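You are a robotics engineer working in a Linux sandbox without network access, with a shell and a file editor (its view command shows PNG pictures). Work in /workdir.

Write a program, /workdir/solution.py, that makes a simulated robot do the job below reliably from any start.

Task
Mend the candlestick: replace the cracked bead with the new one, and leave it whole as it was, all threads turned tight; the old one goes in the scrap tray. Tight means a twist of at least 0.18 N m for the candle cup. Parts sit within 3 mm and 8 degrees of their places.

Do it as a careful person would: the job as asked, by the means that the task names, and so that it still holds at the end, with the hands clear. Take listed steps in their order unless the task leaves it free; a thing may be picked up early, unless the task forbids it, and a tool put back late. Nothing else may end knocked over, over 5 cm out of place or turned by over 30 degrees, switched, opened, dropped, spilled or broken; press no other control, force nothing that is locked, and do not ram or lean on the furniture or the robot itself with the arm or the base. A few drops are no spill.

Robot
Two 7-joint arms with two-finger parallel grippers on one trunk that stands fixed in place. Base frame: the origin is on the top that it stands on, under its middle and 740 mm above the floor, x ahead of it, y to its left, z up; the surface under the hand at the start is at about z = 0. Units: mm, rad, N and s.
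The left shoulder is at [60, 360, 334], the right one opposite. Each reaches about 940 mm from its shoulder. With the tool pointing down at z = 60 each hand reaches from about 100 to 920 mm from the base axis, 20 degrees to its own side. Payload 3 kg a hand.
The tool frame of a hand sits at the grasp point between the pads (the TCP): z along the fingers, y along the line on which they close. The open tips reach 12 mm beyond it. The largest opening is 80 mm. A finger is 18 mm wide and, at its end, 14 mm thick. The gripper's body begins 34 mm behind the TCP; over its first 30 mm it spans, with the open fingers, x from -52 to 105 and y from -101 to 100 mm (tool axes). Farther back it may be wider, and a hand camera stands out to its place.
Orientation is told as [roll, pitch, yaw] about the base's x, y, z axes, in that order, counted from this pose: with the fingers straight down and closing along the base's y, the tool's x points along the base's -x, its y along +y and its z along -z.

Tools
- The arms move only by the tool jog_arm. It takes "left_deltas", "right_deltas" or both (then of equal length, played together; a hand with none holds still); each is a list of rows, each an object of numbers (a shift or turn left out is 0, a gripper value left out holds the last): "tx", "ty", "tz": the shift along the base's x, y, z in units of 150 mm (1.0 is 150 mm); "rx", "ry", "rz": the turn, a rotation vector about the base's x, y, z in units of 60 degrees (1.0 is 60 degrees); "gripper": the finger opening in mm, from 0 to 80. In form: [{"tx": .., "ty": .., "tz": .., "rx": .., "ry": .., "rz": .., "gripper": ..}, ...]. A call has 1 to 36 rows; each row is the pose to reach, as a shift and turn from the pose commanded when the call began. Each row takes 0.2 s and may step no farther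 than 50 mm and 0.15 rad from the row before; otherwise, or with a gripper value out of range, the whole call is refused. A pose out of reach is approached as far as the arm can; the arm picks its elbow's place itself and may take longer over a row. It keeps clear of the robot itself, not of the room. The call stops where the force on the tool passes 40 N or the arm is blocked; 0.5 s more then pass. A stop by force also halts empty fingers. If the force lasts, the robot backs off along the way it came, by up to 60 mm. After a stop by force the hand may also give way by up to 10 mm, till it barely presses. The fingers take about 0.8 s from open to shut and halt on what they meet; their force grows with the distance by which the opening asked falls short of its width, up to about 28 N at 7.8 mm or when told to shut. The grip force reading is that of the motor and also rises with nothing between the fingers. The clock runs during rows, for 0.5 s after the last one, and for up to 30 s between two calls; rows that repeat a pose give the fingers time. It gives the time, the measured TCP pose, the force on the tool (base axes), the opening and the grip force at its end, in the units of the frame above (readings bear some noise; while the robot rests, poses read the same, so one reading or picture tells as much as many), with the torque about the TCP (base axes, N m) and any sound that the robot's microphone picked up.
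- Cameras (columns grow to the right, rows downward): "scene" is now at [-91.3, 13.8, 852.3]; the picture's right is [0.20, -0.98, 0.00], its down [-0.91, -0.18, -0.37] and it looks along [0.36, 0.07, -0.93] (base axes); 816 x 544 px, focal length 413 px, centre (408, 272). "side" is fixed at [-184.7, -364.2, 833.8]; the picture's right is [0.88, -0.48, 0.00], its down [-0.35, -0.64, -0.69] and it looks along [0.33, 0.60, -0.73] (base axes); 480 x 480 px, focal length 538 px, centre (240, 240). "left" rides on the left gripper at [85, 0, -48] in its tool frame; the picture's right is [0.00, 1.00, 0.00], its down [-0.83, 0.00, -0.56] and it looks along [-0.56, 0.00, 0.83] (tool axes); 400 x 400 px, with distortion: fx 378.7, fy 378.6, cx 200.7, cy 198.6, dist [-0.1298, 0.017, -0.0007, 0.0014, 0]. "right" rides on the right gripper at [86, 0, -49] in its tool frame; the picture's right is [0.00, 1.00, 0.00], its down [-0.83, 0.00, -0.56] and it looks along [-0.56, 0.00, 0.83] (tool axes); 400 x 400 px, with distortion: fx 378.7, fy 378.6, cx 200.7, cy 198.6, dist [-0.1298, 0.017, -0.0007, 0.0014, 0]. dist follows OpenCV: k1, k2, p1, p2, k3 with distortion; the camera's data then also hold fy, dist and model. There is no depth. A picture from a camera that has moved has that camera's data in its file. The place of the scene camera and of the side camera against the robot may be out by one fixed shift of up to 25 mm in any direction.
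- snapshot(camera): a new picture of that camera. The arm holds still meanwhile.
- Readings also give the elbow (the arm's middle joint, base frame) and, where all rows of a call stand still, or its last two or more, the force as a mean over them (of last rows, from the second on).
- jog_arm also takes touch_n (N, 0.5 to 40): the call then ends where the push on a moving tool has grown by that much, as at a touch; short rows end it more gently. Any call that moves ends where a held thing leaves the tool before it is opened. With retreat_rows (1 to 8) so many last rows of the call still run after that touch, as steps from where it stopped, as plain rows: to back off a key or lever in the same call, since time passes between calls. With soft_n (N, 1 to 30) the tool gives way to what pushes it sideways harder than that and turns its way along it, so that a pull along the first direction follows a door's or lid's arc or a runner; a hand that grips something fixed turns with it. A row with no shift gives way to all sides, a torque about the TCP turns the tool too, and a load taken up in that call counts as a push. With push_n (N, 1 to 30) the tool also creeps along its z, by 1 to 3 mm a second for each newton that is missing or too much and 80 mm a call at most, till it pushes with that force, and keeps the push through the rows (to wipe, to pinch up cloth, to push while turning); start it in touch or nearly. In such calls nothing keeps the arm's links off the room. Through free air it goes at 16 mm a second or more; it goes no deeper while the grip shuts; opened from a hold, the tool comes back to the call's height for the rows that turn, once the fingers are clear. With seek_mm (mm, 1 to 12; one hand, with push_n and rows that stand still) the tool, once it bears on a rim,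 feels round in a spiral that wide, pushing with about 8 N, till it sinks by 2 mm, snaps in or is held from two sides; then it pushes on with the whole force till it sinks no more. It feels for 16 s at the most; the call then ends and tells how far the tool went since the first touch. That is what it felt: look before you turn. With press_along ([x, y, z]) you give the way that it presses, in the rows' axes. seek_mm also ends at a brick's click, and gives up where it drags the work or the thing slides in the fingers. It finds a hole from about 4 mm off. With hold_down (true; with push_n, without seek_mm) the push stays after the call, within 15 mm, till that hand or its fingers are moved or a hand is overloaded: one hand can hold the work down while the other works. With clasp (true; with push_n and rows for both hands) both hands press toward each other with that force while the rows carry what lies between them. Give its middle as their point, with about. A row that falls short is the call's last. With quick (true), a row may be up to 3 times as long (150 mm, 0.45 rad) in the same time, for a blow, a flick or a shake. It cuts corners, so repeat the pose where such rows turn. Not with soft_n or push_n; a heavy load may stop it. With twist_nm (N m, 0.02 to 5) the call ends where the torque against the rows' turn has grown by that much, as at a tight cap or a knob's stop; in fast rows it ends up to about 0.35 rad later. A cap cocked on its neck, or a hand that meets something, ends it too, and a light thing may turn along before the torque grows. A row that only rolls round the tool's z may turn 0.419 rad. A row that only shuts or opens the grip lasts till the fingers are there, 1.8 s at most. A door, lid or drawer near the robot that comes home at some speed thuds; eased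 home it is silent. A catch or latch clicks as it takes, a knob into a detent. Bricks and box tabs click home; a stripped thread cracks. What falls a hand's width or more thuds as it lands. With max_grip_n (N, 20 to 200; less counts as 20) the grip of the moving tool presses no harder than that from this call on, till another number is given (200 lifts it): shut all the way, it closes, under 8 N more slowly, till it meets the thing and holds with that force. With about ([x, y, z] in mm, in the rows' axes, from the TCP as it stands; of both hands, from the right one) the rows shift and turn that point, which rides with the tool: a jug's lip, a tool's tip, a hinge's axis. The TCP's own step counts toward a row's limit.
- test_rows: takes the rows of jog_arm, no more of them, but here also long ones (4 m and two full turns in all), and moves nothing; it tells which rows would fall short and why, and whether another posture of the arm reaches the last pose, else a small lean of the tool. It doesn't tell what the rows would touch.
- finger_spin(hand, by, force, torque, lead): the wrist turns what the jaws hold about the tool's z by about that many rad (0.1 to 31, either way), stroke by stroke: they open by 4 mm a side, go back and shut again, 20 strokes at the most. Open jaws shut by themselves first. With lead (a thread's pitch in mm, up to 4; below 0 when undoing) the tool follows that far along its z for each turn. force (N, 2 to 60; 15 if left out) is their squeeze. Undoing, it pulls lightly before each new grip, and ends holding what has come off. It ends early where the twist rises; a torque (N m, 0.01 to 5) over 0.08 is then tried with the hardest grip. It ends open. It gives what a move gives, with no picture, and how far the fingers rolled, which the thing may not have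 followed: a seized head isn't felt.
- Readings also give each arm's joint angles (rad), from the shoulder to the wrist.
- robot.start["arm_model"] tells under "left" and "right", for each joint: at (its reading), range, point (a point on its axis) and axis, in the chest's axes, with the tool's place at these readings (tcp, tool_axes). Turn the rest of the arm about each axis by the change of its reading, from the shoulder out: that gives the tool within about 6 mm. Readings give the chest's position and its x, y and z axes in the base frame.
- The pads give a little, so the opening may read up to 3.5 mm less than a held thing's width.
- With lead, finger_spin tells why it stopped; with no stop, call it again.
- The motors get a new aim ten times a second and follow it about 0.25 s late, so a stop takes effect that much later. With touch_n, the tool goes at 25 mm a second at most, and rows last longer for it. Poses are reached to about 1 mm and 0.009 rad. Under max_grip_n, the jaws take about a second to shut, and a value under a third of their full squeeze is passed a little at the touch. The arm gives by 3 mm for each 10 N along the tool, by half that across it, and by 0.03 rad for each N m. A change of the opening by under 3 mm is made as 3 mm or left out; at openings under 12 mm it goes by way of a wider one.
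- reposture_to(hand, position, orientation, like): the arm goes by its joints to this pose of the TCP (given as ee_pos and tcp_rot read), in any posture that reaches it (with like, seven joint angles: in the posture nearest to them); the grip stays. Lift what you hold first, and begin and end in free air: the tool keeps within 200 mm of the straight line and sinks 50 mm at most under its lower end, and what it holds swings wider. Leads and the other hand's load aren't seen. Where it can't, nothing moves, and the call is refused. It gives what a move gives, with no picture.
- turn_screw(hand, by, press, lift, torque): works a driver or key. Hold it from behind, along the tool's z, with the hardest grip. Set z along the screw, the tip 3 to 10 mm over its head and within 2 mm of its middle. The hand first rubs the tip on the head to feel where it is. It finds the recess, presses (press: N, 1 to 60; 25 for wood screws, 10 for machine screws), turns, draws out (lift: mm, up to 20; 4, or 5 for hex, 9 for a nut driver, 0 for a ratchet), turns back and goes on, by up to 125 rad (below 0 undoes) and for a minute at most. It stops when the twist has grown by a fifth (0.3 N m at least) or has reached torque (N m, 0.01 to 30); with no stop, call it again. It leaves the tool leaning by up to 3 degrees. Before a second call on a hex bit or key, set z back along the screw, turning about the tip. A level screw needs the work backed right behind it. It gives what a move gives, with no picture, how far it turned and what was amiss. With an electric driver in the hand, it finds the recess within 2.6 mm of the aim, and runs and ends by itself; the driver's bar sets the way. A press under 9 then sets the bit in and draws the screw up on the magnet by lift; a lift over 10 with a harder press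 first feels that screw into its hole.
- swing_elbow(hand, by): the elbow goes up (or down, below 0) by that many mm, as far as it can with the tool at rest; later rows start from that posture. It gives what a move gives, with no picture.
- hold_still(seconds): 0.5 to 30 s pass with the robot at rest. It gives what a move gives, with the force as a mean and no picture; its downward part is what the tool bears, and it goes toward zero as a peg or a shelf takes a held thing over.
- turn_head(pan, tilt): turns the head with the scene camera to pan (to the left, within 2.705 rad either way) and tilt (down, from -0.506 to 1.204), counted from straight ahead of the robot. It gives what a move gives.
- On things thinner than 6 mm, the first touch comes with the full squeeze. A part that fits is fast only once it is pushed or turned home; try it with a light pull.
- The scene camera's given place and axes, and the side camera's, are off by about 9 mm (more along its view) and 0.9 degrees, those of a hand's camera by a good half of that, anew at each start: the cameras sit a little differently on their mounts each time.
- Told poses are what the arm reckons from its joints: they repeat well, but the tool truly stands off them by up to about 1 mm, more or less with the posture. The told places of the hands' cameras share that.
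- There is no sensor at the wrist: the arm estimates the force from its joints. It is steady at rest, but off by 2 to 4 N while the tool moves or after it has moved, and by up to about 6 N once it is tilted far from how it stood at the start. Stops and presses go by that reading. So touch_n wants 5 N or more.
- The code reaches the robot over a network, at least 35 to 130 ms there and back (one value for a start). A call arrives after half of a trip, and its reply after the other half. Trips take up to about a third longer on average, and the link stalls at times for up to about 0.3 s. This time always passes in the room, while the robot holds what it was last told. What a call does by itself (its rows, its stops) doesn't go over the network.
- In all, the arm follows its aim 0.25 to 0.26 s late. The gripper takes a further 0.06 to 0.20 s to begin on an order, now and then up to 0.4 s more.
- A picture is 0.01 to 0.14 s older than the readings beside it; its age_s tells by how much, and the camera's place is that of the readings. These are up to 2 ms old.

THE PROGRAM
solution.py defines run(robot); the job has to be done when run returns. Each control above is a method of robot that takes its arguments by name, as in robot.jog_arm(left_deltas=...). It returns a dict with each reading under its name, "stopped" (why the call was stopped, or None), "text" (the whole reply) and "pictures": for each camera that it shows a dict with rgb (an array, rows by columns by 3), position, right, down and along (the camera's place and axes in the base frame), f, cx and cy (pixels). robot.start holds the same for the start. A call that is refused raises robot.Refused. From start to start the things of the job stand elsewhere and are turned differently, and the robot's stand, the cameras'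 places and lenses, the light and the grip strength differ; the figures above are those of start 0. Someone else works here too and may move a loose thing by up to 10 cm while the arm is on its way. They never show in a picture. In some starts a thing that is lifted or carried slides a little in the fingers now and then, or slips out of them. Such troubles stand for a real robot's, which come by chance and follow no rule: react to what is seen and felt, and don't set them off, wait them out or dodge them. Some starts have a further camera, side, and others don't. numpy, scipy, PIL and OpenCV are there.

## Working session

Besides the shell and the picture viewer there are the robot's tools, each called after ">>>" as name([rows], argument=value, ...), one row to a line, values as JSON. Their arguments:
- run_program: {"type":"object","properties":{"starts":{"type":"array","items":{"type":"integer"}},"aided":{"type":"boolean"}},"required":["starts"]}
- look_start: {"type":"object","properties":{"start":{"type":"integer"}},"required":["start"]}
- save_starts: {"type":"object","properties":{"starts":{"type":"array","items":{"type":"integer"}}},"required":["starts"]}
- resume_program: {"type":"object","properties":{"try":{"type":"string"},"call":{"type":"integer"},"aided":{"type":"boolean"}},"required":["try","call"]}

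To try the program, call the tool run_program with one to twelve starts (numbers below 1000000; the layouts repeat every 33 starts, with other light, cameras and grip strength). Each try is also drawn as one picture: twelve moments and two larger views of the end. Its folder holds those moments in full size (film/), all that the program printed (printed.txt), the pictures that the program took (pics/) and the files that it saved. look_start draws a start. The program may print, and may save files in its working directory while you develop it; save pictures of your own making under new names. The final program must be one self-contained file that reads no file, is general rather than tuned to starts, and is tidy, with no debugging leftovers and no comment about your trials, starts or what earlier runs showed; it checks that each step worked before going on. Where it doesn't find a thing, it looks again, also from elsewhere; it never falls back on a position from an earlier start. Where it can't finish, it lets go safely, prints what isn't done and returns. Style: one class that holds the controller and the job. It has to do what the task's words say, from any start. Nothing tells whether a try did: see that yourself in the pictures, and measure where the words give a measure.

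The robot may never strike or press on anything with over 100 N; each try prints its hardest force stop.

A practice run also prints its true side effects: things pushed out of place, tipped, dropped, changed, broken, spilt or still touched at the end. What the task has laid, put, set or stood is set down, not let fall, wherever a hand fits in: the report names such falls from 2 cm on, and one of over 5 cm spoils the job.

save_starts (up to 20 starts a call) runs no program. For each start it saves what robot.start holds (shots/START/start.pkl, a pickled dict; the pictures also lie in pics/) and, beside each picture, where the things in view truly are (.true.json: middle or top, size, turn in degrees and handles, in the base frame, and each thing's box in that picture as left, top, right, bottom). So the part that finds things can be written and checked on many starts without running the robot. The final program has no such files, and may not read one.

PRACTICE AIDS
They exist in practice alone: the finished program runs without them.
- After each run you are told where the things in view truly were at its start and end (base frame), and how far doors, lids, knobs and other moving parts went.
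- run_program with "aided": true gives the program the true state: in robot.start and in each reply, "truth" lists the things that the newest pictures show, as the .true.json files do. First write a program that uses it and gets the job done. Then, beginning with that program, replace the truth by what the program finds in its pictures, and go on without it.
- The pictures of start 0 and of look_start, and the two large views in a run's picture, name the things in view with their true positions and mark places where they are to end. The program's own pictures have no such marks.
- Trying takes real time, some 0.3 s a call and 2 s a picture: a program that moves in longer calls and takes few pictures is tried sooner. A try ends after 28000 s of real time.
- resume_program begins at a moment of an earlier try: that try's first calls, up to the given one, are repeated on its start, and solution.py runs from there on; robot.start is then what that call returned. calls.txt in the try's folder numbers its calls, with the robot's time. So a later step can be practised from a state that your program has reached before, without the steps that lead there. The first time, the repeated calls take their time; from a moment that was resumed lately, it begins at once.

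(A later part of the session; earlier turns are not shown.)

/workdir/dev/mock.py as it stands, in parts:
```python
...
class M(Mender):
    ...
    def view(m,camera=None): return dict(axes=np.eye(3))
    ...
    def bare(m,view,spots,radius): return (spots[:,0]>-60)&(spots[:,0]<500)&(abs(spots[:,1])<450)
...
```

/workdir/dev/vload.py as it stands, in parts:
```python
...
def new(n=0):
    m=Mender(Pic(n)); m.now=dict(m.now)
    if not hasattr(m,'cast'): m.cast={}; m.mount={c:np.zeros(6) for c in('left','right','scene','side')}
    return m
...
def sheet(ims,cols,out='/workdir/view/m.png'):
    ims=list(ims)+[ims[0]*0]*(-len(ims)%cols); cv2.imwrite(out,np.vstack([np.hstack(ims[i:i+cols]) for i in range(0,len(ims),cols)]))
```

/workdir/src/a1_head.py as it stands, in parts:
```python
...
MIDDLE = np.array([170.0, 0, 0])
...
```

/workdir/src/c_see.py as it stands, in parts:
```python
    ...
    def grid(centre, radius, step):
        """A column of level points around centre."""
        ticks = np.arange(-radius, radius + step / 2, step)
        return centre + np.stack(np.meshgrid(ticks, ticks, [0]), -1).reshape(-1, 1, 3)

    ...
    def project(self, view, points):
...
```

```bash
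cd /workdir && cat src/e_job.py; cat dev/log.py
```

```text
    # ------------------------------------------------------------------ handling the parts

    @staticmethod
    def paths(places, turns, rise=0):
        """For each pose, the tool's path in along its own axis and then straight up by rise."""
        back = turns[:, :, 2] * BACK_OFF
        ups = [places + height * UP for height in np.linspace(0, rise, 4)[1:] if rise]
        return np.stack([places - back, places - back / 2, places, *ups], 1)

    @staticmethod
    def finger_drop(name, turns):
        """How far the lowest corner of the fingers lies under the TCP when they stand around a part."""
        return 9 * abs(turns[..., 2, 0]) + (PARTS[name]["width"] / 2 + 22) * abs(turns[..., 2, 1]) - 12 * turns[..., 2, 2]

    def grasp(self, name, centre, turns):
        """Where the TCP goes to take a part, high enough for the fingers to clear the table."""
        places = centre - turns @ PARTS[name]["hold"]
        places[..., 2] = np.maximum(places[..., 2], TRAY[3] * self.in_tray(centre) + self.finger_drop(name, turns) + 2.5)
        return places

    def holding(self):
        return -5 < self.reading("opening") - PARTS[self.held[0]]["width"] < 1.5

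    def seize(self, name, centre, axis, turn):
        """Go in from the look-out pose and shut the fingers on a part."""
        place = self.grasp(name, centre, turn)
        self.grip(PARTS[name]["width"] + 16)
        self.settle(place - BACK_OFF * turn[:, 2], turn, 2)
        if not self.slide(place, turn, 6, touch_n=10) and self.settle(place, turn):
            self.grip(0)
            here, axes = self.pose()
            self.held = name, (centre - here) @ axes * [1, 0, 1], axis @ axes
            if self.holding():
                return
        self.let_go(name)
        raise RuntimeError(f"the fingers missed {NAMES[name]}")

    def let_go(self, name):
        """Open the fingers and draw them back along their own line."""
        self.grip(PARTS[name]["width"] + 14)
        self.held = None
        place, turn = self.pose()
        self.slide(place - BACK_OFF * turn[:, 2], step=15)

    def take_bead(self, name):
        """Lift the top bead off the rod."""
        part = PARTS[name]
        planned, turns = self.stick + part["seat"] * UP, self.aim(YAWS, part["lean"])
        rise = ROD_TOP + 12 + part["height"] / 2 - part["seat"]
        paths = self.paths(self.grasp(name, planned, turns), turns, rise)
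        turn = turns[self.enter(self.ways(paths, turns[:, None], name, part["width"] + 16))]
        centre = self.sight_stick(self.view())
        if np.linalg.norm(centre - planned) > 6:
            return
        self.seize(name, centre, UP, turn)
        self.stack.pop()
        self.check(not self.slide(self.pose()[0] + rise * UP, turn, 7), f"{NAMES[name]} didn't come off cleanly")

    def grasps(self, name, yaws, tips):
        """Tool axes, tipped sideways by tips, with which to take a loose part, and the ways to them."""
        part, (centre, axis) = PARTS[name], self.loose[name]
        leant = self.spin(0, np.array(tips)[:, None]) @ self.aim(0, LEANS)
        turns = (self.spin(2, yaws + math.atan2(axis[1], axis[0]))[:, None, None] @ leant).reshape(-1, 3, 3)
        places, along = self.grasp(name, centre, turns), axis @ turns
        agreement = along @ (UP @ self.aim(0, part["lean"]))
        askew = np.arccos((agreement if name == "cup" else abs(agreement)).clip(-1, 1))
        on_pads = (abs(np.einsum("ni,nij->nj", centre - places, turns)) < PADS).all(1)
        keep = on_pads & (abs(along[:, 1]) < 0.15 + max(tips))
        turns, paths = turns[keep], self.paths(places[keep], turns[keep])
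        return turns, self.ways(paths, turns[:, None], name, part["width"] + 16, 12 * askew[keep])

    def pick(self, name):
        """Take up a loose part, as nearly as can be in the way that the rod needs."""
        part, (planned, axis) = PARTS[name], self.loose[name]
        turns, ways = self.grasps(name, YAWS, [0.0])
        if not ways:
            turns, ways = self.grasps(name, np.r_[YAWS, YAWS + YAWS[1] / 2], [-0.22, -0.11, 0.0, 0.11, 0.22])
        if not ways and np.linalg.norm(self.sight_loose(self.watch(planned, 220, 0.7)[0], name)[0] - planned) > 2:
            return
        turn = turns[self.enter(ways)]
        centre, seen = self.sight_loose(self.view(), name)
        if np.linalg.norm(centre - planned) > 6 or abs(seen @ axis) < 0.97:
            return
        if name != "cup" and seen @ turn @ (UP @ self.aim(0, part["lean"])) < 0:
            seen = -seen
        self.seize(name, centre, seen, turn)
        del self.loose[name]
        self.check(not self.slide(self.pose()[0] - BACK_OFF * turn[:, 2], step=12), f"{NAMES[name]} didn't come up cleanly")

    def uprights(self, yaws, tilts=(0.0,)):
        """Tool axes that hold the part upright or tilted so, and the tilt of each."""
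        axis = self.held[2]
        level = self.aim(0, math.atan2(axis[0], -axis[2]))
        level = self.frame(level @ axis).T @ level
        turns = self.spin(2, np.asarray(yaws)[:, None]) @ self.spin(1, np.array(tilts)) @ level
        return turns.reshape(-1, 3, 3), np.tile(tilts, len(yaws))

    def landing(self, spot, turn):
        """Where the TCP stands when the held part rests at spot."""
        name, centre, axis = self.held
        place = self.resting(name, spot, turn @ axis) - turn @ centre
        place[2] = max(place[2], TRAY[3] * self.in_tray(spot) + self.finger_drop(name, turn) + 0.5)
        return place

    def carry(self, spots, costs):
        """Bring the held part over the best of some spots; gives that spot and the tool's axes."""
        for tilts in ((0.0,), (-0.25, 0.25, -0.5, 0.5), (-0.75, 0.75, -1.0, 1.0, -1.4, 1.4)):
            turns, tilts = self.uprights(YAWS[::2] if len(spots) > 3 else YAWS, tilts)
            places = np.array([self.landing(spot, turn) for spot in spots for turn in turns])
            extra, turns = np.add.outer(costs, 8 * abs(tilts)).ravel(), np.tile(turns, (len(spots), 1, 1))
            ways = self.ways(self.paths(places, turns), turns[:, None], None, PARTS[self.held[0]]["width"] + 14, extra)
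            if ways:
                break
        row = self.enter(ways)
        return spots[row * len(spots) // len(turns)], turns[row]

    def set_down(self, spot, turn):
        """Lower the held part till it rests at spot, let go of it and see how it lies."""
        name = self.held[0]
        place = self.landing(spot, turn)
        if not self.slide(place - 9 * turn[:, 2] + 2 * UP, turn, 12, touch_n=14):
            self.slide(np.array([*place[:2], place[2] + 3]), turn, 5, touch_n=10)
            self.slide(place - 0.7 * UP, turn, 1.5, touch_n=6)
        self.check(self.holding(), f"{NAMES[name]} has left the fingers")
        if self.pose()[0][2] > place[2] + 12:
            self.slide(place - BACK_OFF * turn[:, 2], turn)
            raise RuntimeError(f"something is in the way of {NAMES[name]}")
        self.let_go(name)
        self.loose[name] = self.resting(name, spot, UP), UP
        self.sight_loose(self.view(), name)

    def bare(self, view, spots, radius):
        """Whether a picture shows nothing but the table's top around each spot."""
        patch = np.concatenate([self.ring(radius * share, 0) for share in (0.3, 0.65, 1)])
        return (self.sample(self.likeness(view, "table"), self.project(view, spots[:, None] + patch)) > 0.15).mean(1) > 0.93

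    def park(self):
        """Stand the held part on a free spot of the table."""
        spots = self.grid(MIDDLE + [40, 0, 0], 330, 30)[:, 0]
        spots = spots[self.bare(self.overview, spots, 50)]
        room = self.gaps(np.c_[spots + 20 * UP, np.zeros(len(spots))], self.obstacles())
        for centre in self.shunned:
            room = np.minimum(room, np.linalg.norm(spots - centre, axis=1))
        if "new" in self.loose:
            room = np.minimum(room, np.linalg.norm(spots - self.loose["new"][0], axis=1) - 50)
        free = (room > 45) & np.array([not self.in_tray(spot) for spot in spots])
        costs = np.linalg.norm(spots - self.stick, axis=1) / 70 + 150 / room.clip(1, 90)
        best = [i for i in np.argsort(costs) if free[i]][:30:3]
        self.check(best, "no spot of the table is free")
        spot, turn = self.carry(spots[best], costs[best])
        view = self.view()
        self.shunned.append(spot)
        if self.bare(view, spot[None], 26)[0]:
            self.sight_held(view)
            self.set_down(spot, turn)
            self.shunned.pop()
        else:
            for name in ["tray", *self.loose]:
                self.notice(view, name, spot, 100)

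    def scrap(self):
        """Lay the cracked bead in the tray."""
        planned = np.array([*self.tray[:2], 0])
        shifts = np.array([[0.0, 0, 0], [22, 0, 0], [-22, 0, 0]]) @ self.spin(2, self.tray[2]).T
        spot, turn = self.carry(planned + shifts, np.array([0, 1.5, 1.5]))
        view = self.view()
        if not self.notice(view, "tray", planned, 130):
            self.miss("tray", planned)
        if np.linalg.norm(self.tray[:2] - planned[:2]) > 5:
            return
        self.sight_held(view)
        self.set_down(spot + [*self.tray[:2], 0] - planned, turn)

    def fit_for_rod(self):
        """Whether the held part sits so between the fingers that it can go on the rod."""
        name, _, axis = self.held
        return axis @ (UP @ self.aim(0, PARTS[name]["lean"])) > math.cos(0.06 if name == "cup" else 0.2)

    def over_rod(self, turn, gap):
        """Where the TCP stands when the held part's lower opening is gap over the rod's tip."""
        name, centre, axis = self.held
        return self.stick + (ROD_TOP + gap) * UP - turn @ (centre - axis * PARTS[name]["height"] / 2)

    def thread(self):
        """Bring the held part over the rod and lower it to its seat."""
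        name, part, planned = self.held[0], PARTS[self.held[0]], self.stick
        depth = ROD_TOP + part["height"] / 2 - part["seat"] - THREAD * (name == "cup")
        turns = self.uprights(YAWS)[0]
        hover = self.over_rod(turns, 10)
        aside = hover - 32 * turns[:, :, 0] * [1, 1, 0] / np.linalg.norm(turns[:, :2, 0], axis=1)[:, None]
        paths = np.concatenate([aside[:, None], self.paths(self.over_rod(turns, -depth), turns, depth + 10)[:, ::-1]], 1)
        self.enter(self.ways(paths, turns[:, None], self.stack[-1], part["width"] + 14))
        view = self.view()
        made_out = self.sight_held(view)
        self.sight_stick(view)
        if not (made_out and self.fit_for_rod()) or self.misses % 4 == 3:
            self.misses += 1
            return self.park()
        if np.linalg.norm(self.stick - planned) > 6:
            return None
        turn = self.pose()[1]
        turn = self.frame(turn @ self.held[2]).T @ turn
        nudge = 0.9 * self.spin(2, 2.4 * self.misses)[:, 0] * (self.misses > 0)
        tip = self.over_rod(turn, 0) + nudge
        self.check(not self.slide(tip + 10 * UP, turn) and self.settle(tip + 3 * UP, turn, 0.25), "can't get over the rod")
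        self.slide(tip - min(depth + 1.5, 9) * UP, turn, 1.5, touch_n=6)
        if tip[2] - self.pose()[0][2] < 3:
            self.misses += 1
            self.slide(tip + 10 * UP, turn, 6)
            raise RuntimeError(f"{NAMES[name]} didn't find the rod")
        for _ in range(3):
            if self.pose()[0][2] > tip[2] - depth + 1.5:
                self.slide(tip - depth * UP, turn, 5, touch_n=10)
        self.check(self.holding(), f"{NAMES[name]} has left the fingers")
        self.misses = 0
        self.stack.append(name)
        self.let_go(name)
        self.sight_stick(self.view())
        return None

    # ------------------------------------------------------------------ the cup's thread

    def strokes(self, angle):
        """The ways to turn the cup by angle, or by as much of it as the arm can, and that much."""
        place = self.stick + (PARTS["cup"]["seat"] + PARTS["cup"]["hold"][2]) * UP
        for span in angle * np.array([1, 2 / 3, 1 / 3]):
            angles = np.r_[0, 0, np.linspace(0, span, math.ceil(abs(span) / 0.4) + 1)]
            heights = np.r_[BACK_OFF, BACK_OFF / 2, angles[2:] * 0]
            paths = np.tile(place + heights[:, None] * UP, (len(YAWS), 1, 1))
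            ways = self.ways(paths, self.aim(YAWS[:, None] + angles, 0.0), "cup", 50, 3 * abs(angle - span))
            if ways:
                break
        return ways, span

    def stroke(self, angle, step):
        """Take the cup and turn it by angle, or as far as the arm can, pressing the foot to the table.

        Gives the cup's height before the stroke, or None where the candlestick had been moved.
        """
        planned, (ways, span) = self.stick, self.strokes(angle)
        turn = self.aim(YAWS[self.enter(ways)], 0.0)
        centre = self.sight_stick(self.view())
        if np.linalg.norm(self.stick - planned) > 6:
            return None
        self.seize("cup", centre, UP, turn)
        self.held = None
        if self.roll(span, step, 4, push_n=float(np.clip(0.42 * self.reading("grip_force"), 10, 14))):
            self.let_go("cup")
            raise RuntimeError("the stroke on the cup was stopped")
        self.wound -= span
        return centre[2]

    def unscrew(self):
        """Turn the cup back by a stroke, and lift it off once its thread should have run out."""
        height = self.stroke(np.pi, 0.3) if self.seat else self.stroke(0.9, 0.08)
        if height is None:
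            return
        self.seat = self.seat or height
        if self.wound > -1:
            self.let_go("cup")
        elif not self.comes_off():
            self.let_go("cup")
            self.wound = np.pi
            raise RuntimeError("the cup is still on its thread")

    def comes_off(self):
        """Lift the cup a little and see whether the candlestick stays behind; if so, lift it clear."""
        start, turn = self.pose()
        for _ in range(2):
            self.slide(start + 12 * UP, turn, 3)
        self.held = "cup", np.array(PARTS["cup"]["hold"], float), UP @ turn
        view, standing = self.view(), self.stick
        merits = []
        for self.stick in (standing + 10 * UP, standing):
            merits.append(self.fit_stick([view], self.stack[:-1], (7, 4, 2.5))[1][:-1].sum())
        if merits[0] > merits[1]:
            self.slide(start, turn, 2, touch_n=10)
            return False
        self.stack.pop()
        self.wound = 0.0
        self.slide(start + 30 * UP, turn, 8)
        return True

    def tighten(self):
        """Screw the cup on by a stroke, short and slow near its seat, and measure the twist."""
        left = THREAD * 2 * np.pi - self.wound
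        height = self.stroke(-min(left, np.pi), 0.3) if left > 0.5 else self.stroke(-0.45, 0.06)
        if height is None:
            return
        loaded = self.reading("moment")[2]
        self.grip(PARTS["cup"]["width"] + 14)
        twist = loaded - self.reading("moment")[2]
        self.let_go("cup")
        if left <= 0.5 and height > self.seat + 1.5 and twist < TIGHT:
            self.wound -= np.pi
        elif left <= 0.5 and twist > TIGHT:
            self.twists.append(twist)
        if len(self.twists) >= 3:
            self.twists.pop(0)
            self.check(self.sight_stick(self.view())[2] < self.seat + 1.5, "the cup isn't down on its seat")
            self.tight = True

    # ------------------------------------------------------------------ the job

    def next_step(self):
        """Do what the state of the work calls for."""
        if self.held and not self.holding():
            self.lost.insert(0, self.held[0])
            self.held = None
        if "cracked" in self.loose:
            self.scrapped = self.in_tray(self.loose["cracked"][0], 15)
        due = MENDED[len(self.stack)] if self.scrapped and len(self.stack) < len(MENDED) else None
        if self.overview is None:
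            self.survey()
        elif self.swap and self.held:
            self.park()
        elif self.swap:
            self.swap = False
            self.take_over(HANDS[1 - HANDS.index(self.hand)])
        elif "stick" in self.lost:
            self.search("stick")
        elif self.hand not in self.calibrated:
            self.calibrate()
        elif self.lost:
            self.search(self.lost[0])
        elif self.held and self.held[0] == "cracked":
            self.scrap()
        elif self.held and self.held[0] == due and self.fit_for_rod():
            self.thread()
        elif self.held:
            self.park()
        elif "cracked" in self.stack and self.stack[-1] == "cup":
            self.unscrew()
        elif "cracked" in self.stack:
            self.take_bead(self.stack[-1])
        elif not self.scrapped:
            self.pick("cracked")
        elif due:
            self.pick(due)
        else:
            self.tighten()

    def attempt(self, step):
        """Run a step; tells whether it went without trouble."""
        try:
            step()
        except (RuntimeError, LookupError, self.robot.Refused) as trouble:
            print(f"Trouble: {trouble}.")
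            self.swap = self.swap or isinstance(trouble, LookupError)
            return False
        return True

    def lay_aside(self):
        """Lower the held part straight down till it touches something, and let go of it."""
        place, turn = self.pose()
        self.slide(self.landing(place * [1, 1, 0], turn) * UP + place * [1, 1, 0], turn, touch_n=8)
        self.let_go(self.held[0])

    def run(self):
        troubles = 0
        for _ in range(MOST_STEPS):
            if self.tight or troubles >= MOST_TROUBLES:
                break
            troubles += not self.attempt(self.next_step)
        for step in (self.park, self.park, self.lay_aside):
            if self.held and self.holding():
                self.attempt(step)
        self.held = None
        self.attempt(self.stand_by)
        undone = [f"{NAMES[name]} isn't on the rod" for name in MENDED if name not in self.stack]
        undone += ["the cracked bead isn't in the tray"] * (not self.scrapped) + ["the cup isn't tight"] * (not self.tight)
        print(f"Not done: {'; '.join(undone)}." if undone else "The candlestick is mended.")


def run(robot):
    Mender(robot).run()


import pickle, time, traceback
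VERBOSE = False
TRUE = {"new": "bead", "cracked": "cracked bead", "flat": "flat bead", "small": "small bead", "cup": "candle cup", "large": "large bead", "stick": "candlestick foot", "tray": "scrap tray"}
class Spy:
    def __init__(s, robot):
        s.r = robot; s.start = robot.start; s.Refused = robot.Refused; s.truth = {}; s.n = 0; s.pics = 0; s.recs = []; s.ms = []; s.m = None; s.clock = 0; s.note(robot.start)
    def note(s, rep):
        s.clock = rep.get("clock", s.clock)
        for t in rep.get("truth", ()): s.truth[t["name"]] = t
        s.fresh = {t["name"] for t in rep.get("truth", ())}
    def __getattr__(s, name):
        def call(**k):
            s.n += 1
            try: rep = getattr(s.r, name)(**k)
            except s.Refused as e:
                print(f"      [{s.n}] {name} REFUSED {e}"); raise
            s.note(rep); h = s.m.hand; s.ms.append(rep.get(h + '_moment', [0, 0, 0])[2])
            if name == "snapshot":
                s.pics += 1; m = s.m
                p = dict(rep["pictures"][k["camera"]])
                s.recs.append(dict(n=s.n, cam=k["camera"], pic=p, now={a: b for a, b in m.now.items() if a not in ("pictures", "arm_model")}, truth=dict(s.truth), hand=h, held=m.held, stack=list(m.stack), stick=m.stick, loose=dict(m.loose), tray=m.tray, mount={a: b.copy() for a, b in m.mount.items()}, cast=dict(m.cast)))
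                print(f"      [{s.n}] picture {s.pics} {k['camera']}")
            elif VERBOSE or rep.get("stopped") or "sound" in rep.get("text", "") or "push_n" in k or "touch_n" in k or name == "hold_still":
                extra = {a: b for a, b in k.items() if not a.endswith("deltas") and a not in ("like", "position", "orientation")}
                snd = [l for l in rep.get("text", "").split("\n") if "sound" in l]
                print(f"      [{s.n}] {name} {extra} p{rep[h + '_ee_pos']} yaw {rep[h + '_tcp_rot'][2]:.2f} F{rep[h + '_contact_force']} M{rep[h + '_moment']} op {rep[h + '_opening']} {rep[h + '_joint angles'] if VERBOSE or 'push_n' in k or rep.get('stopped') else ''} {str(rep.get('stopped'))[:110]} {snd or ''}" + (" foot " + s.show("stick") + " cup " + s.show("cup") if "push_n" in k else ""))
            return rep
        return call
    def show(s, name):
        t = s.truth.get(TRUE[name])
        return "?" if not t else f"{[int(v) for v in t.get('centre') or t.get('top')]} y{t['yaw']:.0f} t{t.get('tilt')}" + ("" if TRUE[name] in s.fresh else " (old)")
def brief(v):
    if isinstance(v, (tuple, list)): return "(" + ", ".join(brief(x) for x in v) + ")"
    if isinstance(v, np.ndarray): return str(np.round(v, 2).tolist()) if v.size < 12 else "array"
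    if isinstance(v, dict): return "view"
    return f"{v:.2f}" if isinstance(v, float) else str(v)
def wrap(name, top):
    f = getattr(Mender, name)
    def g(m, *a, **k):
        s = m.robot
        if top: print(f"[{s.n}] t={s.clock:.0f} cpu={time.process_time():.0f} {name} {brief(a)} {m.hand}")
        if name == "settle": m.trail = []
        r = f(m, *a, **k)
        if name == "slide" and hasattr(m, "trail"): m.trail.append(np.r_[m.pose()[0] - a[0], 60 * Rotation.from_matrix(m.pose()[1] @ a[1].T).magnitude() if len(a) > 1 else 0])
        if name == "fit": print(f"      fit {np.round(r[0], 2).tolist()} support {np.round(r[1], 2).tolist()}") if len(r[0]) > 5 else None
        elif name == "locate": print(f"      locate {a[1]} {brief(r)} true {s.show(a[1]) if a[1] in TRUE else ''}")
        elif name == "sight_stick": print(f"   stick {brief(m.stick)} top {brief(r)} true {s.show('stick')} {s.show(m.stack[-1])}")
        elif name == "sight_loose": print(f"   loose {a[1]} {brief(r)} true {s.show(a[1])}")
        elif name == "sight_held":
            p, R = m.pose(); print(f"   held {r} {brief(m.held)} world {brief(p + R @ m.held[1])} tilt {math.degrees(math.acos(min(1, (R @ m.held[2])[2]))):.1f} true {s.show(m.held[0])}")
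        elif name == "seize": print(f"   seized {brief(m.held)} op {m.reading('opening')} grip {m.reading('grip_force')} true {s.show(a[0])} foot {s.show('stick')}")
        elif name == "enter": print(f"   entered row {r} q {brief(m.joints())} p {brief(m.pose()[0])} t={s.clock:.0f}")
        elif name == "calibrate": print("   mount", np.round(m.mount[m.hand], 4).tolist(), "stick", brief(m.stick), "true", s.show("stick"), "tray", brief(m.tray), s.show("tray"), "new", brief(m.loose.get("new")), s.show("new"))
        elif name == "settle": print(f"   settle {r} {[np.round(x, 2).tolist() for x in m.trail]}") if len(m.trail) > 2 or not r else None
        elif name == "tighten": print(f"   wound {m.wound:.2f} twists {brief(m.twists)} M {s.ms[-3:]} rel {(s.truth['candle cup']['yaw'] - s.truth['candlestick foot']['yaw']) % 360 if s.truth else ''}")
        elif name == "handicap": print("   handicap", a[0], brief(r))
        elif name == "route" and (r is None or len(r) > 1): print("      route", r and len(r))
        return r
    setattr(Mender, name, g)
for _n in ("survey", "search", "calibrate", "scrap", "thread", "park", "unscrew", "take_bead", "pick", "tighten", "comes_off", "stand_by"): wrap(_n, True)
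for _n in ("fit", "locate", "sight_stick", "sight_loose", "sight_held", "seize", "enter", "handicap", "route", "settle", "slide"): wrap(_n, False)
def run(robot):
    import contextlib, collections
    with open("log.txt", "w") as f, contextlib.redirect_stdout(f): run_logged(robot)
    lines = open("log.txt").read().split("\n")
    for k, n in collections.Counter(l for l in lines if l.startswith(("Trouble", "Not done", "The candle", "Traceback"))).items(): print(n, k[:90])
def run_logged(robot):
    spy = Spy(robot); m = spy.m = Mender(spy)
    try:
        if "prepare" in globals(): prepare(m)
        m.run()
    except Exception: traceback.print_exc(file=__import__("sys").stdout)
    finally:
        print("END t", spy.clock, "calls", spy.n, "pics", spy.pics, {k: spy.show(k) for k in TRUE}); pickle.dump(spy.recs, open("data.pkl", "wb"))
```

```bash
cd /workdir && ls; ls dev; ls shots | head -50; cat dev/rec.py dev/lay.py dev/vload.py; cat dev/ed.py; cat dev/sh.sh
```

```text
dev
exp
mont.py
pics
runs
shots
solution.py
src
src_ctx3
src_ctx4
src_old
start0
summ.py
view
base.py
caps.pkl
col.py
col2.py
e1.py
e10.py
e11.py
e2.py
e3.py
e4.py
e5.py
e6.py
e7.py
e8.py
e9.py
ed.py
geo.py
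kin.py
kin2.py
lay.py
log.py
mock.py
mont.py
rec.py
sh.sh
sph.py
study.py
t1.py
t10.py
t11.py
t12.py
t13.py
t14.py
t15.py
t16.py
t17.py
t18.py
t2.py
t20.py
t21.py
t22.py
t23.py
t24.py
t25.py
t26.py
t27.py
t3.py
t4.py
t5.py
t6.py
t7.py
t8.py
t9.py
vload.py
0
1
10
11
12
13
14
15
16
17
18
19
2
20
21
22
23
24
25
26
27
28
29
3
30
31
32
33
34
35
36
37
38
39
4
5
6
7
8
9
from vload import *
def restore(run,k):
    recs=pickle.load(open(f'/workdir/runs/{run}/data.pkl','rb')) if isinstance(run,str) else run
    r=recs[k-1]; m=new(0); m.now=r['now']; m.hand=r['hand']; m.held=r['held']; m.stack=list(r['stack']); m.stick=r['stick']; m.loose=dict(r['loose']); m.tray=r['tray']; m.mount={a:b.copy() for a,b in r['mount'].items()}; m.cast=dict(r['cast'])
    m.robot.pic=r['pic']; m.truth=r['truth']; return m,m.view(r['cam'])
if __name__=='__main__':
    recs=pickle.load(open(f'/workdir/runs/{sys.argv[1]}/data.pkl','rb')); ims=[]
    for k in sys.argv[2:]:
        m,v=restore(recs,int(k))
        if m.held: print(k,m.sight_held(v),m.held)
        try: m.sight_stick(v) if np.linalg.norm(m.pose()[0][:2]-m.stick[:2])<60 else None
        except RuntimeError as e: print(e)
        im=draw(m,v,m.bodies(),k=1.6); cv2.putText(im,k,(5,20),0,.7,(0,255,255),2); ims.append(cv2.resize(im,(640,640)))
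    sheet(ims,3)
import json,pickle,glob,numpy as np
def layout(s):
    th={}
    for f in glob.glob(f'/workdir/shots/{s}/pics/*.true.json'):
        for t in json.load(open(f))['things']: th[t['name']]=t
    return th
if __name__=='__main__':
    for s in range(33):
        th=layout(s); st=pickle.load(open(f'/workdir/shots/{s}/start.pkl','rb'))
        g=lambda n: (tuple(int(v) for v in (th[n].get('centre') or th[n].get('top'))[:2]),int(th[n]['yaw'])) if n in th else None
        print(s,'C',g('candle cup') and g('candle cup')[0],'B',g('bead') and g('bead')[0],'T',g('scrap tray'),'L',g('candlestick leaflet'),[n for n in th if n not in('candle cup','bead','scrap tray','candlestick leaflet','small bead','flat bead','large bead','cracked bead','candlestick foot')],'side' in st['pictures'],np.round(st['head pan, tilt'],2))
import sys,pickle,time,json,glob; sys.path.insert(0,'/workdir/dev')
import os
SRC=''.join(open(f).read() for f in sorted(glob.glob('/workdir/src/*.py')))
exec(SRC)
class Pic:
    class Refused(Exception): pass
    def __init__(s,n=0): s.start=pickle.load(open(f'/workdir/shots/{n}/start.pkl','rb'))
    def snapshot(s,camera): return {'pictures':{camera:s.pic}}
def new(n=0):
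    m=Mender(Pic(n)); m.now=dict(m.now)
    if not hasattr(m,'cast'): m.cast={}; m.mount={c:np.zeros(6) for c in('left','right','scene','side')}
    return m
def load(m,png,opening=80,tool=None):
    c=json.load(open(png[:-4]+'.json')); c['rgb']=cv2.imread(png)[:,:,::-1]; cam=png[:-4].split('_')[-1]; m.robot.pic=c
    if cam in HANDS:
        A=np.array([c['right'],c['down'],c['along']]).T; L=np.array([[0,1,0],[-.829,0,-.559],[-.559,0,.829]]).T
        R=A@L.T; p=np.array(c['position'])-R@[86,0,-49]
        m.now[cam+'_ee_pos']=p; m.now[cam+'_tcp_rot']=Rotation.from_matrix(R@DOWN).as_euler('xyz'); m.now[cam+'_opening']=opening
    return m.view(cam)
def draw(m,view,bodies,others=(),k=2,reach=3):
    im=cv2.resize(np.ascontiguousarray((255*(view['rgb'][:,:,::-1]/255)**.8).astype(np.uint8)),None,fx=k,fy=k,interpolation=cv2.INTER_CUBIC)
    for i,pts,n,col in m.outlines(view,bodies,others)[0]:
        uv=m.project(view,bodies[i][1]+pts@bodies[i][2].T); off,ok=m.edges(view,uv,n,col,reach)
        for p,nn,o,g in zip(uv,n,off,ok):
            q=((p+.5)*k-.5); e=((p+nn*o*5+.5)*k-.5)
            if g: cv2.line(im,tuple(np.round(q).astype(int)),tuple(np.round(e).astype(int)),(255,255,0),1)
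            cv2.circle(im,tuple(np.round(q).astype(int)),1,(0,255,0) if g and abs(o)<1.2 else (0,0,255),-1)
    return im
def sheet(ims,cols,out='/workdir/view/m.png'):
    ims=list(ims)+[ims[0]*0]*(-len(ims)%cols); cv2.imwrite(out,np.vstack([np.hstack(ims[i:i+cols]) for i in range(0,len(ims),cols)]))
def sub(path, old, new):
    path={'A':'a1_head','S':'a2_shapes','B':'b_plan','C':'c_see','D':'d_look','E':'e_job'}[path]
    path=f'/workdir/src/{path}.py'
    s=open(path).read()
    assert s.count(old)==1, (path, s.count(old), old)
    open(path,'w').write(s.replace(old,new))
def between(path, a, b, new):
    path={'A':'a1_head','S':'a2_shapes','B':'b_plan','C':'c_see','D':'d_look','E':'e_job'}[path]
    path=f'/workdir/src/{path}.py'
    s=open(path).read(); i=s.index(a); j=s.index(b,i) if b else len(s)
    open(path,'w').write(s[:i]+new+s[j:])
#!/bin/bash
sed 's/stopped in row \([0-9]*\) ([a-z]* hand): the torque grew by the amount asked; the commanded pose is now the measured one/TW\1/; s/stopped in row \([0-9]*\) ([a-z]* hand): the force on the tool changed by as much as was asked[^[]*/TOUCH\1/; s/jog_arm //; s/^ *//; s/, /,/g' runs/$1/log.txt | grep -v "^route 2" | cut -c1-${2:-220}
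```

```bash
cd /workdir && cat dev/mock.py; ls runs | tail -40
```

```text
from vload import *
from lay import layout
import io,contextlib
class Bot:
    class Refused(Exception): pass
    def __init__(s,n):
        s.start=pickle.load(open(f'/workdir/shots/{n}/start.pkl','rb')); s.st={k:v for k,v in s.start.items() if k not in('pictures','truth')}; s.calls=0; s.worst=(99,''); s.path=0
    def setq(s,h,q):
        m=s.m; pl,tu=m.chain(q,h); s.st=dict(s.st); s.st[h+'_joint angles']=list(q); s.st[h+'_ee_pos']=list(pl[6]); s.st[h+'_tcp_rot']=list(Rotation.from_matrix(tu[6]@DOWN).as_euler('xyz'))
    def reposture_to(s,hand,position,like,orientation):
        s.calls+=1; s.path+=np.linalg.norm((np.array(like)-s.st[hand+'_joint angles'])*EFFORT); s.setq(hand,np.array(like)); s.m.flip+=abs(like[4])>1.9; return s.st
    def turn_head(s,**k): return s.st
    def jog_arm(s,**k):
        s.calls+=1; m=s.m; h=m.hand; p,R=m.pose(); q=m.joints(); s.st=dict(s.st,stopped=None)
        for r in k[h+'_deltas']:
            if 'gripper' in r:
                s.st[h+'_opening']=r['gripper'] if r['gripper'] else PARTS[m.gripping]['width']-1.; s.st[h+'_grip_force']=30
                s.st[h+'_moment']=[0,0,0 if r['gripper'] else .3]; continue
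            P=p+150*np.array([r['tx'],r['ty'],r['tz']]); T=Rotation.from_rotvec(np.array([r['rx'],r['ry'],r['rz']])*np.pi/3).as_matrix()@R
            q2=m.follow(m.follow(q,P,T),P,T)
            if m.slack(q2)<-0.005: print('   LIMIT',q2.round(2)); break
            q=q2; s.setq(h,q)
        return s.st
class M(Mender):
    flip=0
    def truth(m,t):
        tr=t['scrap tray']; m.T=dict(stick=np.array([*t['candle cup']['centre'][:2],0.]),tray=(*(tr.get('top') or tr['centre'])[:2],math.radians(tr['yaw'])),new=np.array(t['bead']['centre']))
        l=t.get('candlestick leaflet'); m.T['leaflet']=l and (*l['centre'][:2],math.radians(l['yaw']))
    def view(m,camera=None): return dict(axes=np.eye(3))
    def notice(m,view,name,centre=0,radius=0):
        if name=='new': m.loose[name]=m.T[name],UP
        elif name in m.T: setattr(m,name,m.T[name])
        return True
    def seize(m,name,*a): m.gripping=name; return super().seize(name,*a)
    def fit_stick(m,views,stack,*a,**k): return m.stack_bodies(m.T['stick'],stack), np.ones(7)*(m.stick[2]<5)
    def sight_loose(m,view,name): return m.loose[name]
    def sight_held(m,view): return True
    def bare(m,view,spots,radius): return (spots[:,0]>-60)&(spots[:,0]<500)&(abs(spots[:,1])<450)
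def play(n,edit=None,quiet=True):
    b=Bot(n); m=b.m=M(b); m.truth(layout(n)); t0=time.time()
    for h in HANDS: b.setq(h,np.array(b.st[h+'_joint angles']))
    m.now=b.st
    if edit: edit(m)
    log=[]
    for name in ('calibrate','unscrew','take_bead','pick','park','scrap','thread','tighten','take_over'):
        def g(*a,f=getattr(m,name),name=name):
            log.append(name[:4]+''.join('.'+x[:2] for x in a))
            try: return f(*a)
            except Exception as e: log[-1]+='!'+m.hand[0]+('' if isinstance(e,LookupError) else str(e)[-14:]); raise
        setattr(m,name,g)
    f=io.StringIO()
    with contextlib.redirect_stdout(f): m.run()
    out=f.getvalue(); L=[]
    for l in log:
        if L and L[-1][0]==l: L[-1][1]+=1
        else: L.append([l,1])
    s=' '.join(l+(f'*{c}' if c>1 else '') for l,c in L)
    print(n,'OK' if m.tight else 'FAIL',m.T['stick'][:2].round(),m.T['new'][:2].round(),m.hand[0],'calls',b.calls,f'path {b.path:.0f} flips {m.flip} limit {out.count("LIMIT")} tr {out.count("Trouble")} {time.time()-t0:.0f}s',s[:420] if out.count('Trouble') or not quiet else '',flush=True)
    return m
if __name__=='__main__':
    from multiprocessing import Pool
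    def job(n): play(n)
    Pool(2).map(job,[int(a) for a in sys.argv[1:]] or range(33),1)
013_start0
014_start22
014_start7
015_start22
015_start7
016_start0
016_start22
016_start5
017_start0
018_start0
019_start0
020_start1
020_start10
020_start11
020_start15
020_start2
020_start22
020_start3
020_start4
020_start6
020_start7
020_start8
020_start9
021_start6
022_start15
023_start2
024_start0
024_start1
024_start3
024_start4
024_start5
024_start6
025_start0
025_start1
025_start11
025_start14
025_start26
025_start28
025_start3
025_start5
```

```bash
cd /workdir/dev && cat > t28.py <<'EOF'
from vload import *
ims=[]
for n in [int(a) for a in sys.argv[1:]]:
    m=new(n); m.robot.pic=m.robot.start['pictures']['scene']; v=m.view('scene')
    im=np.ascontiguousarray(v['rgb'][:,:,::-1].astype(np.uint8))
    spots=m.grid(MIDDLE+[40,0,0],330,30)[:,0]; ok=m.bare(v,spots,50)
    for p,o in zip(m.project(v,spots),ok): cv2.circle(im,tuple(p.round().astype(int)),2,(0,255,0) if o else (0,0,255),-1)
    cv2.putText(im,str(n),(5,20),0,.7,(0,255,255),2); ims.append(im)
sheet(ims,2)
EOF
python3 t28.py 15 19 27 0
```

```text
(no output)
```

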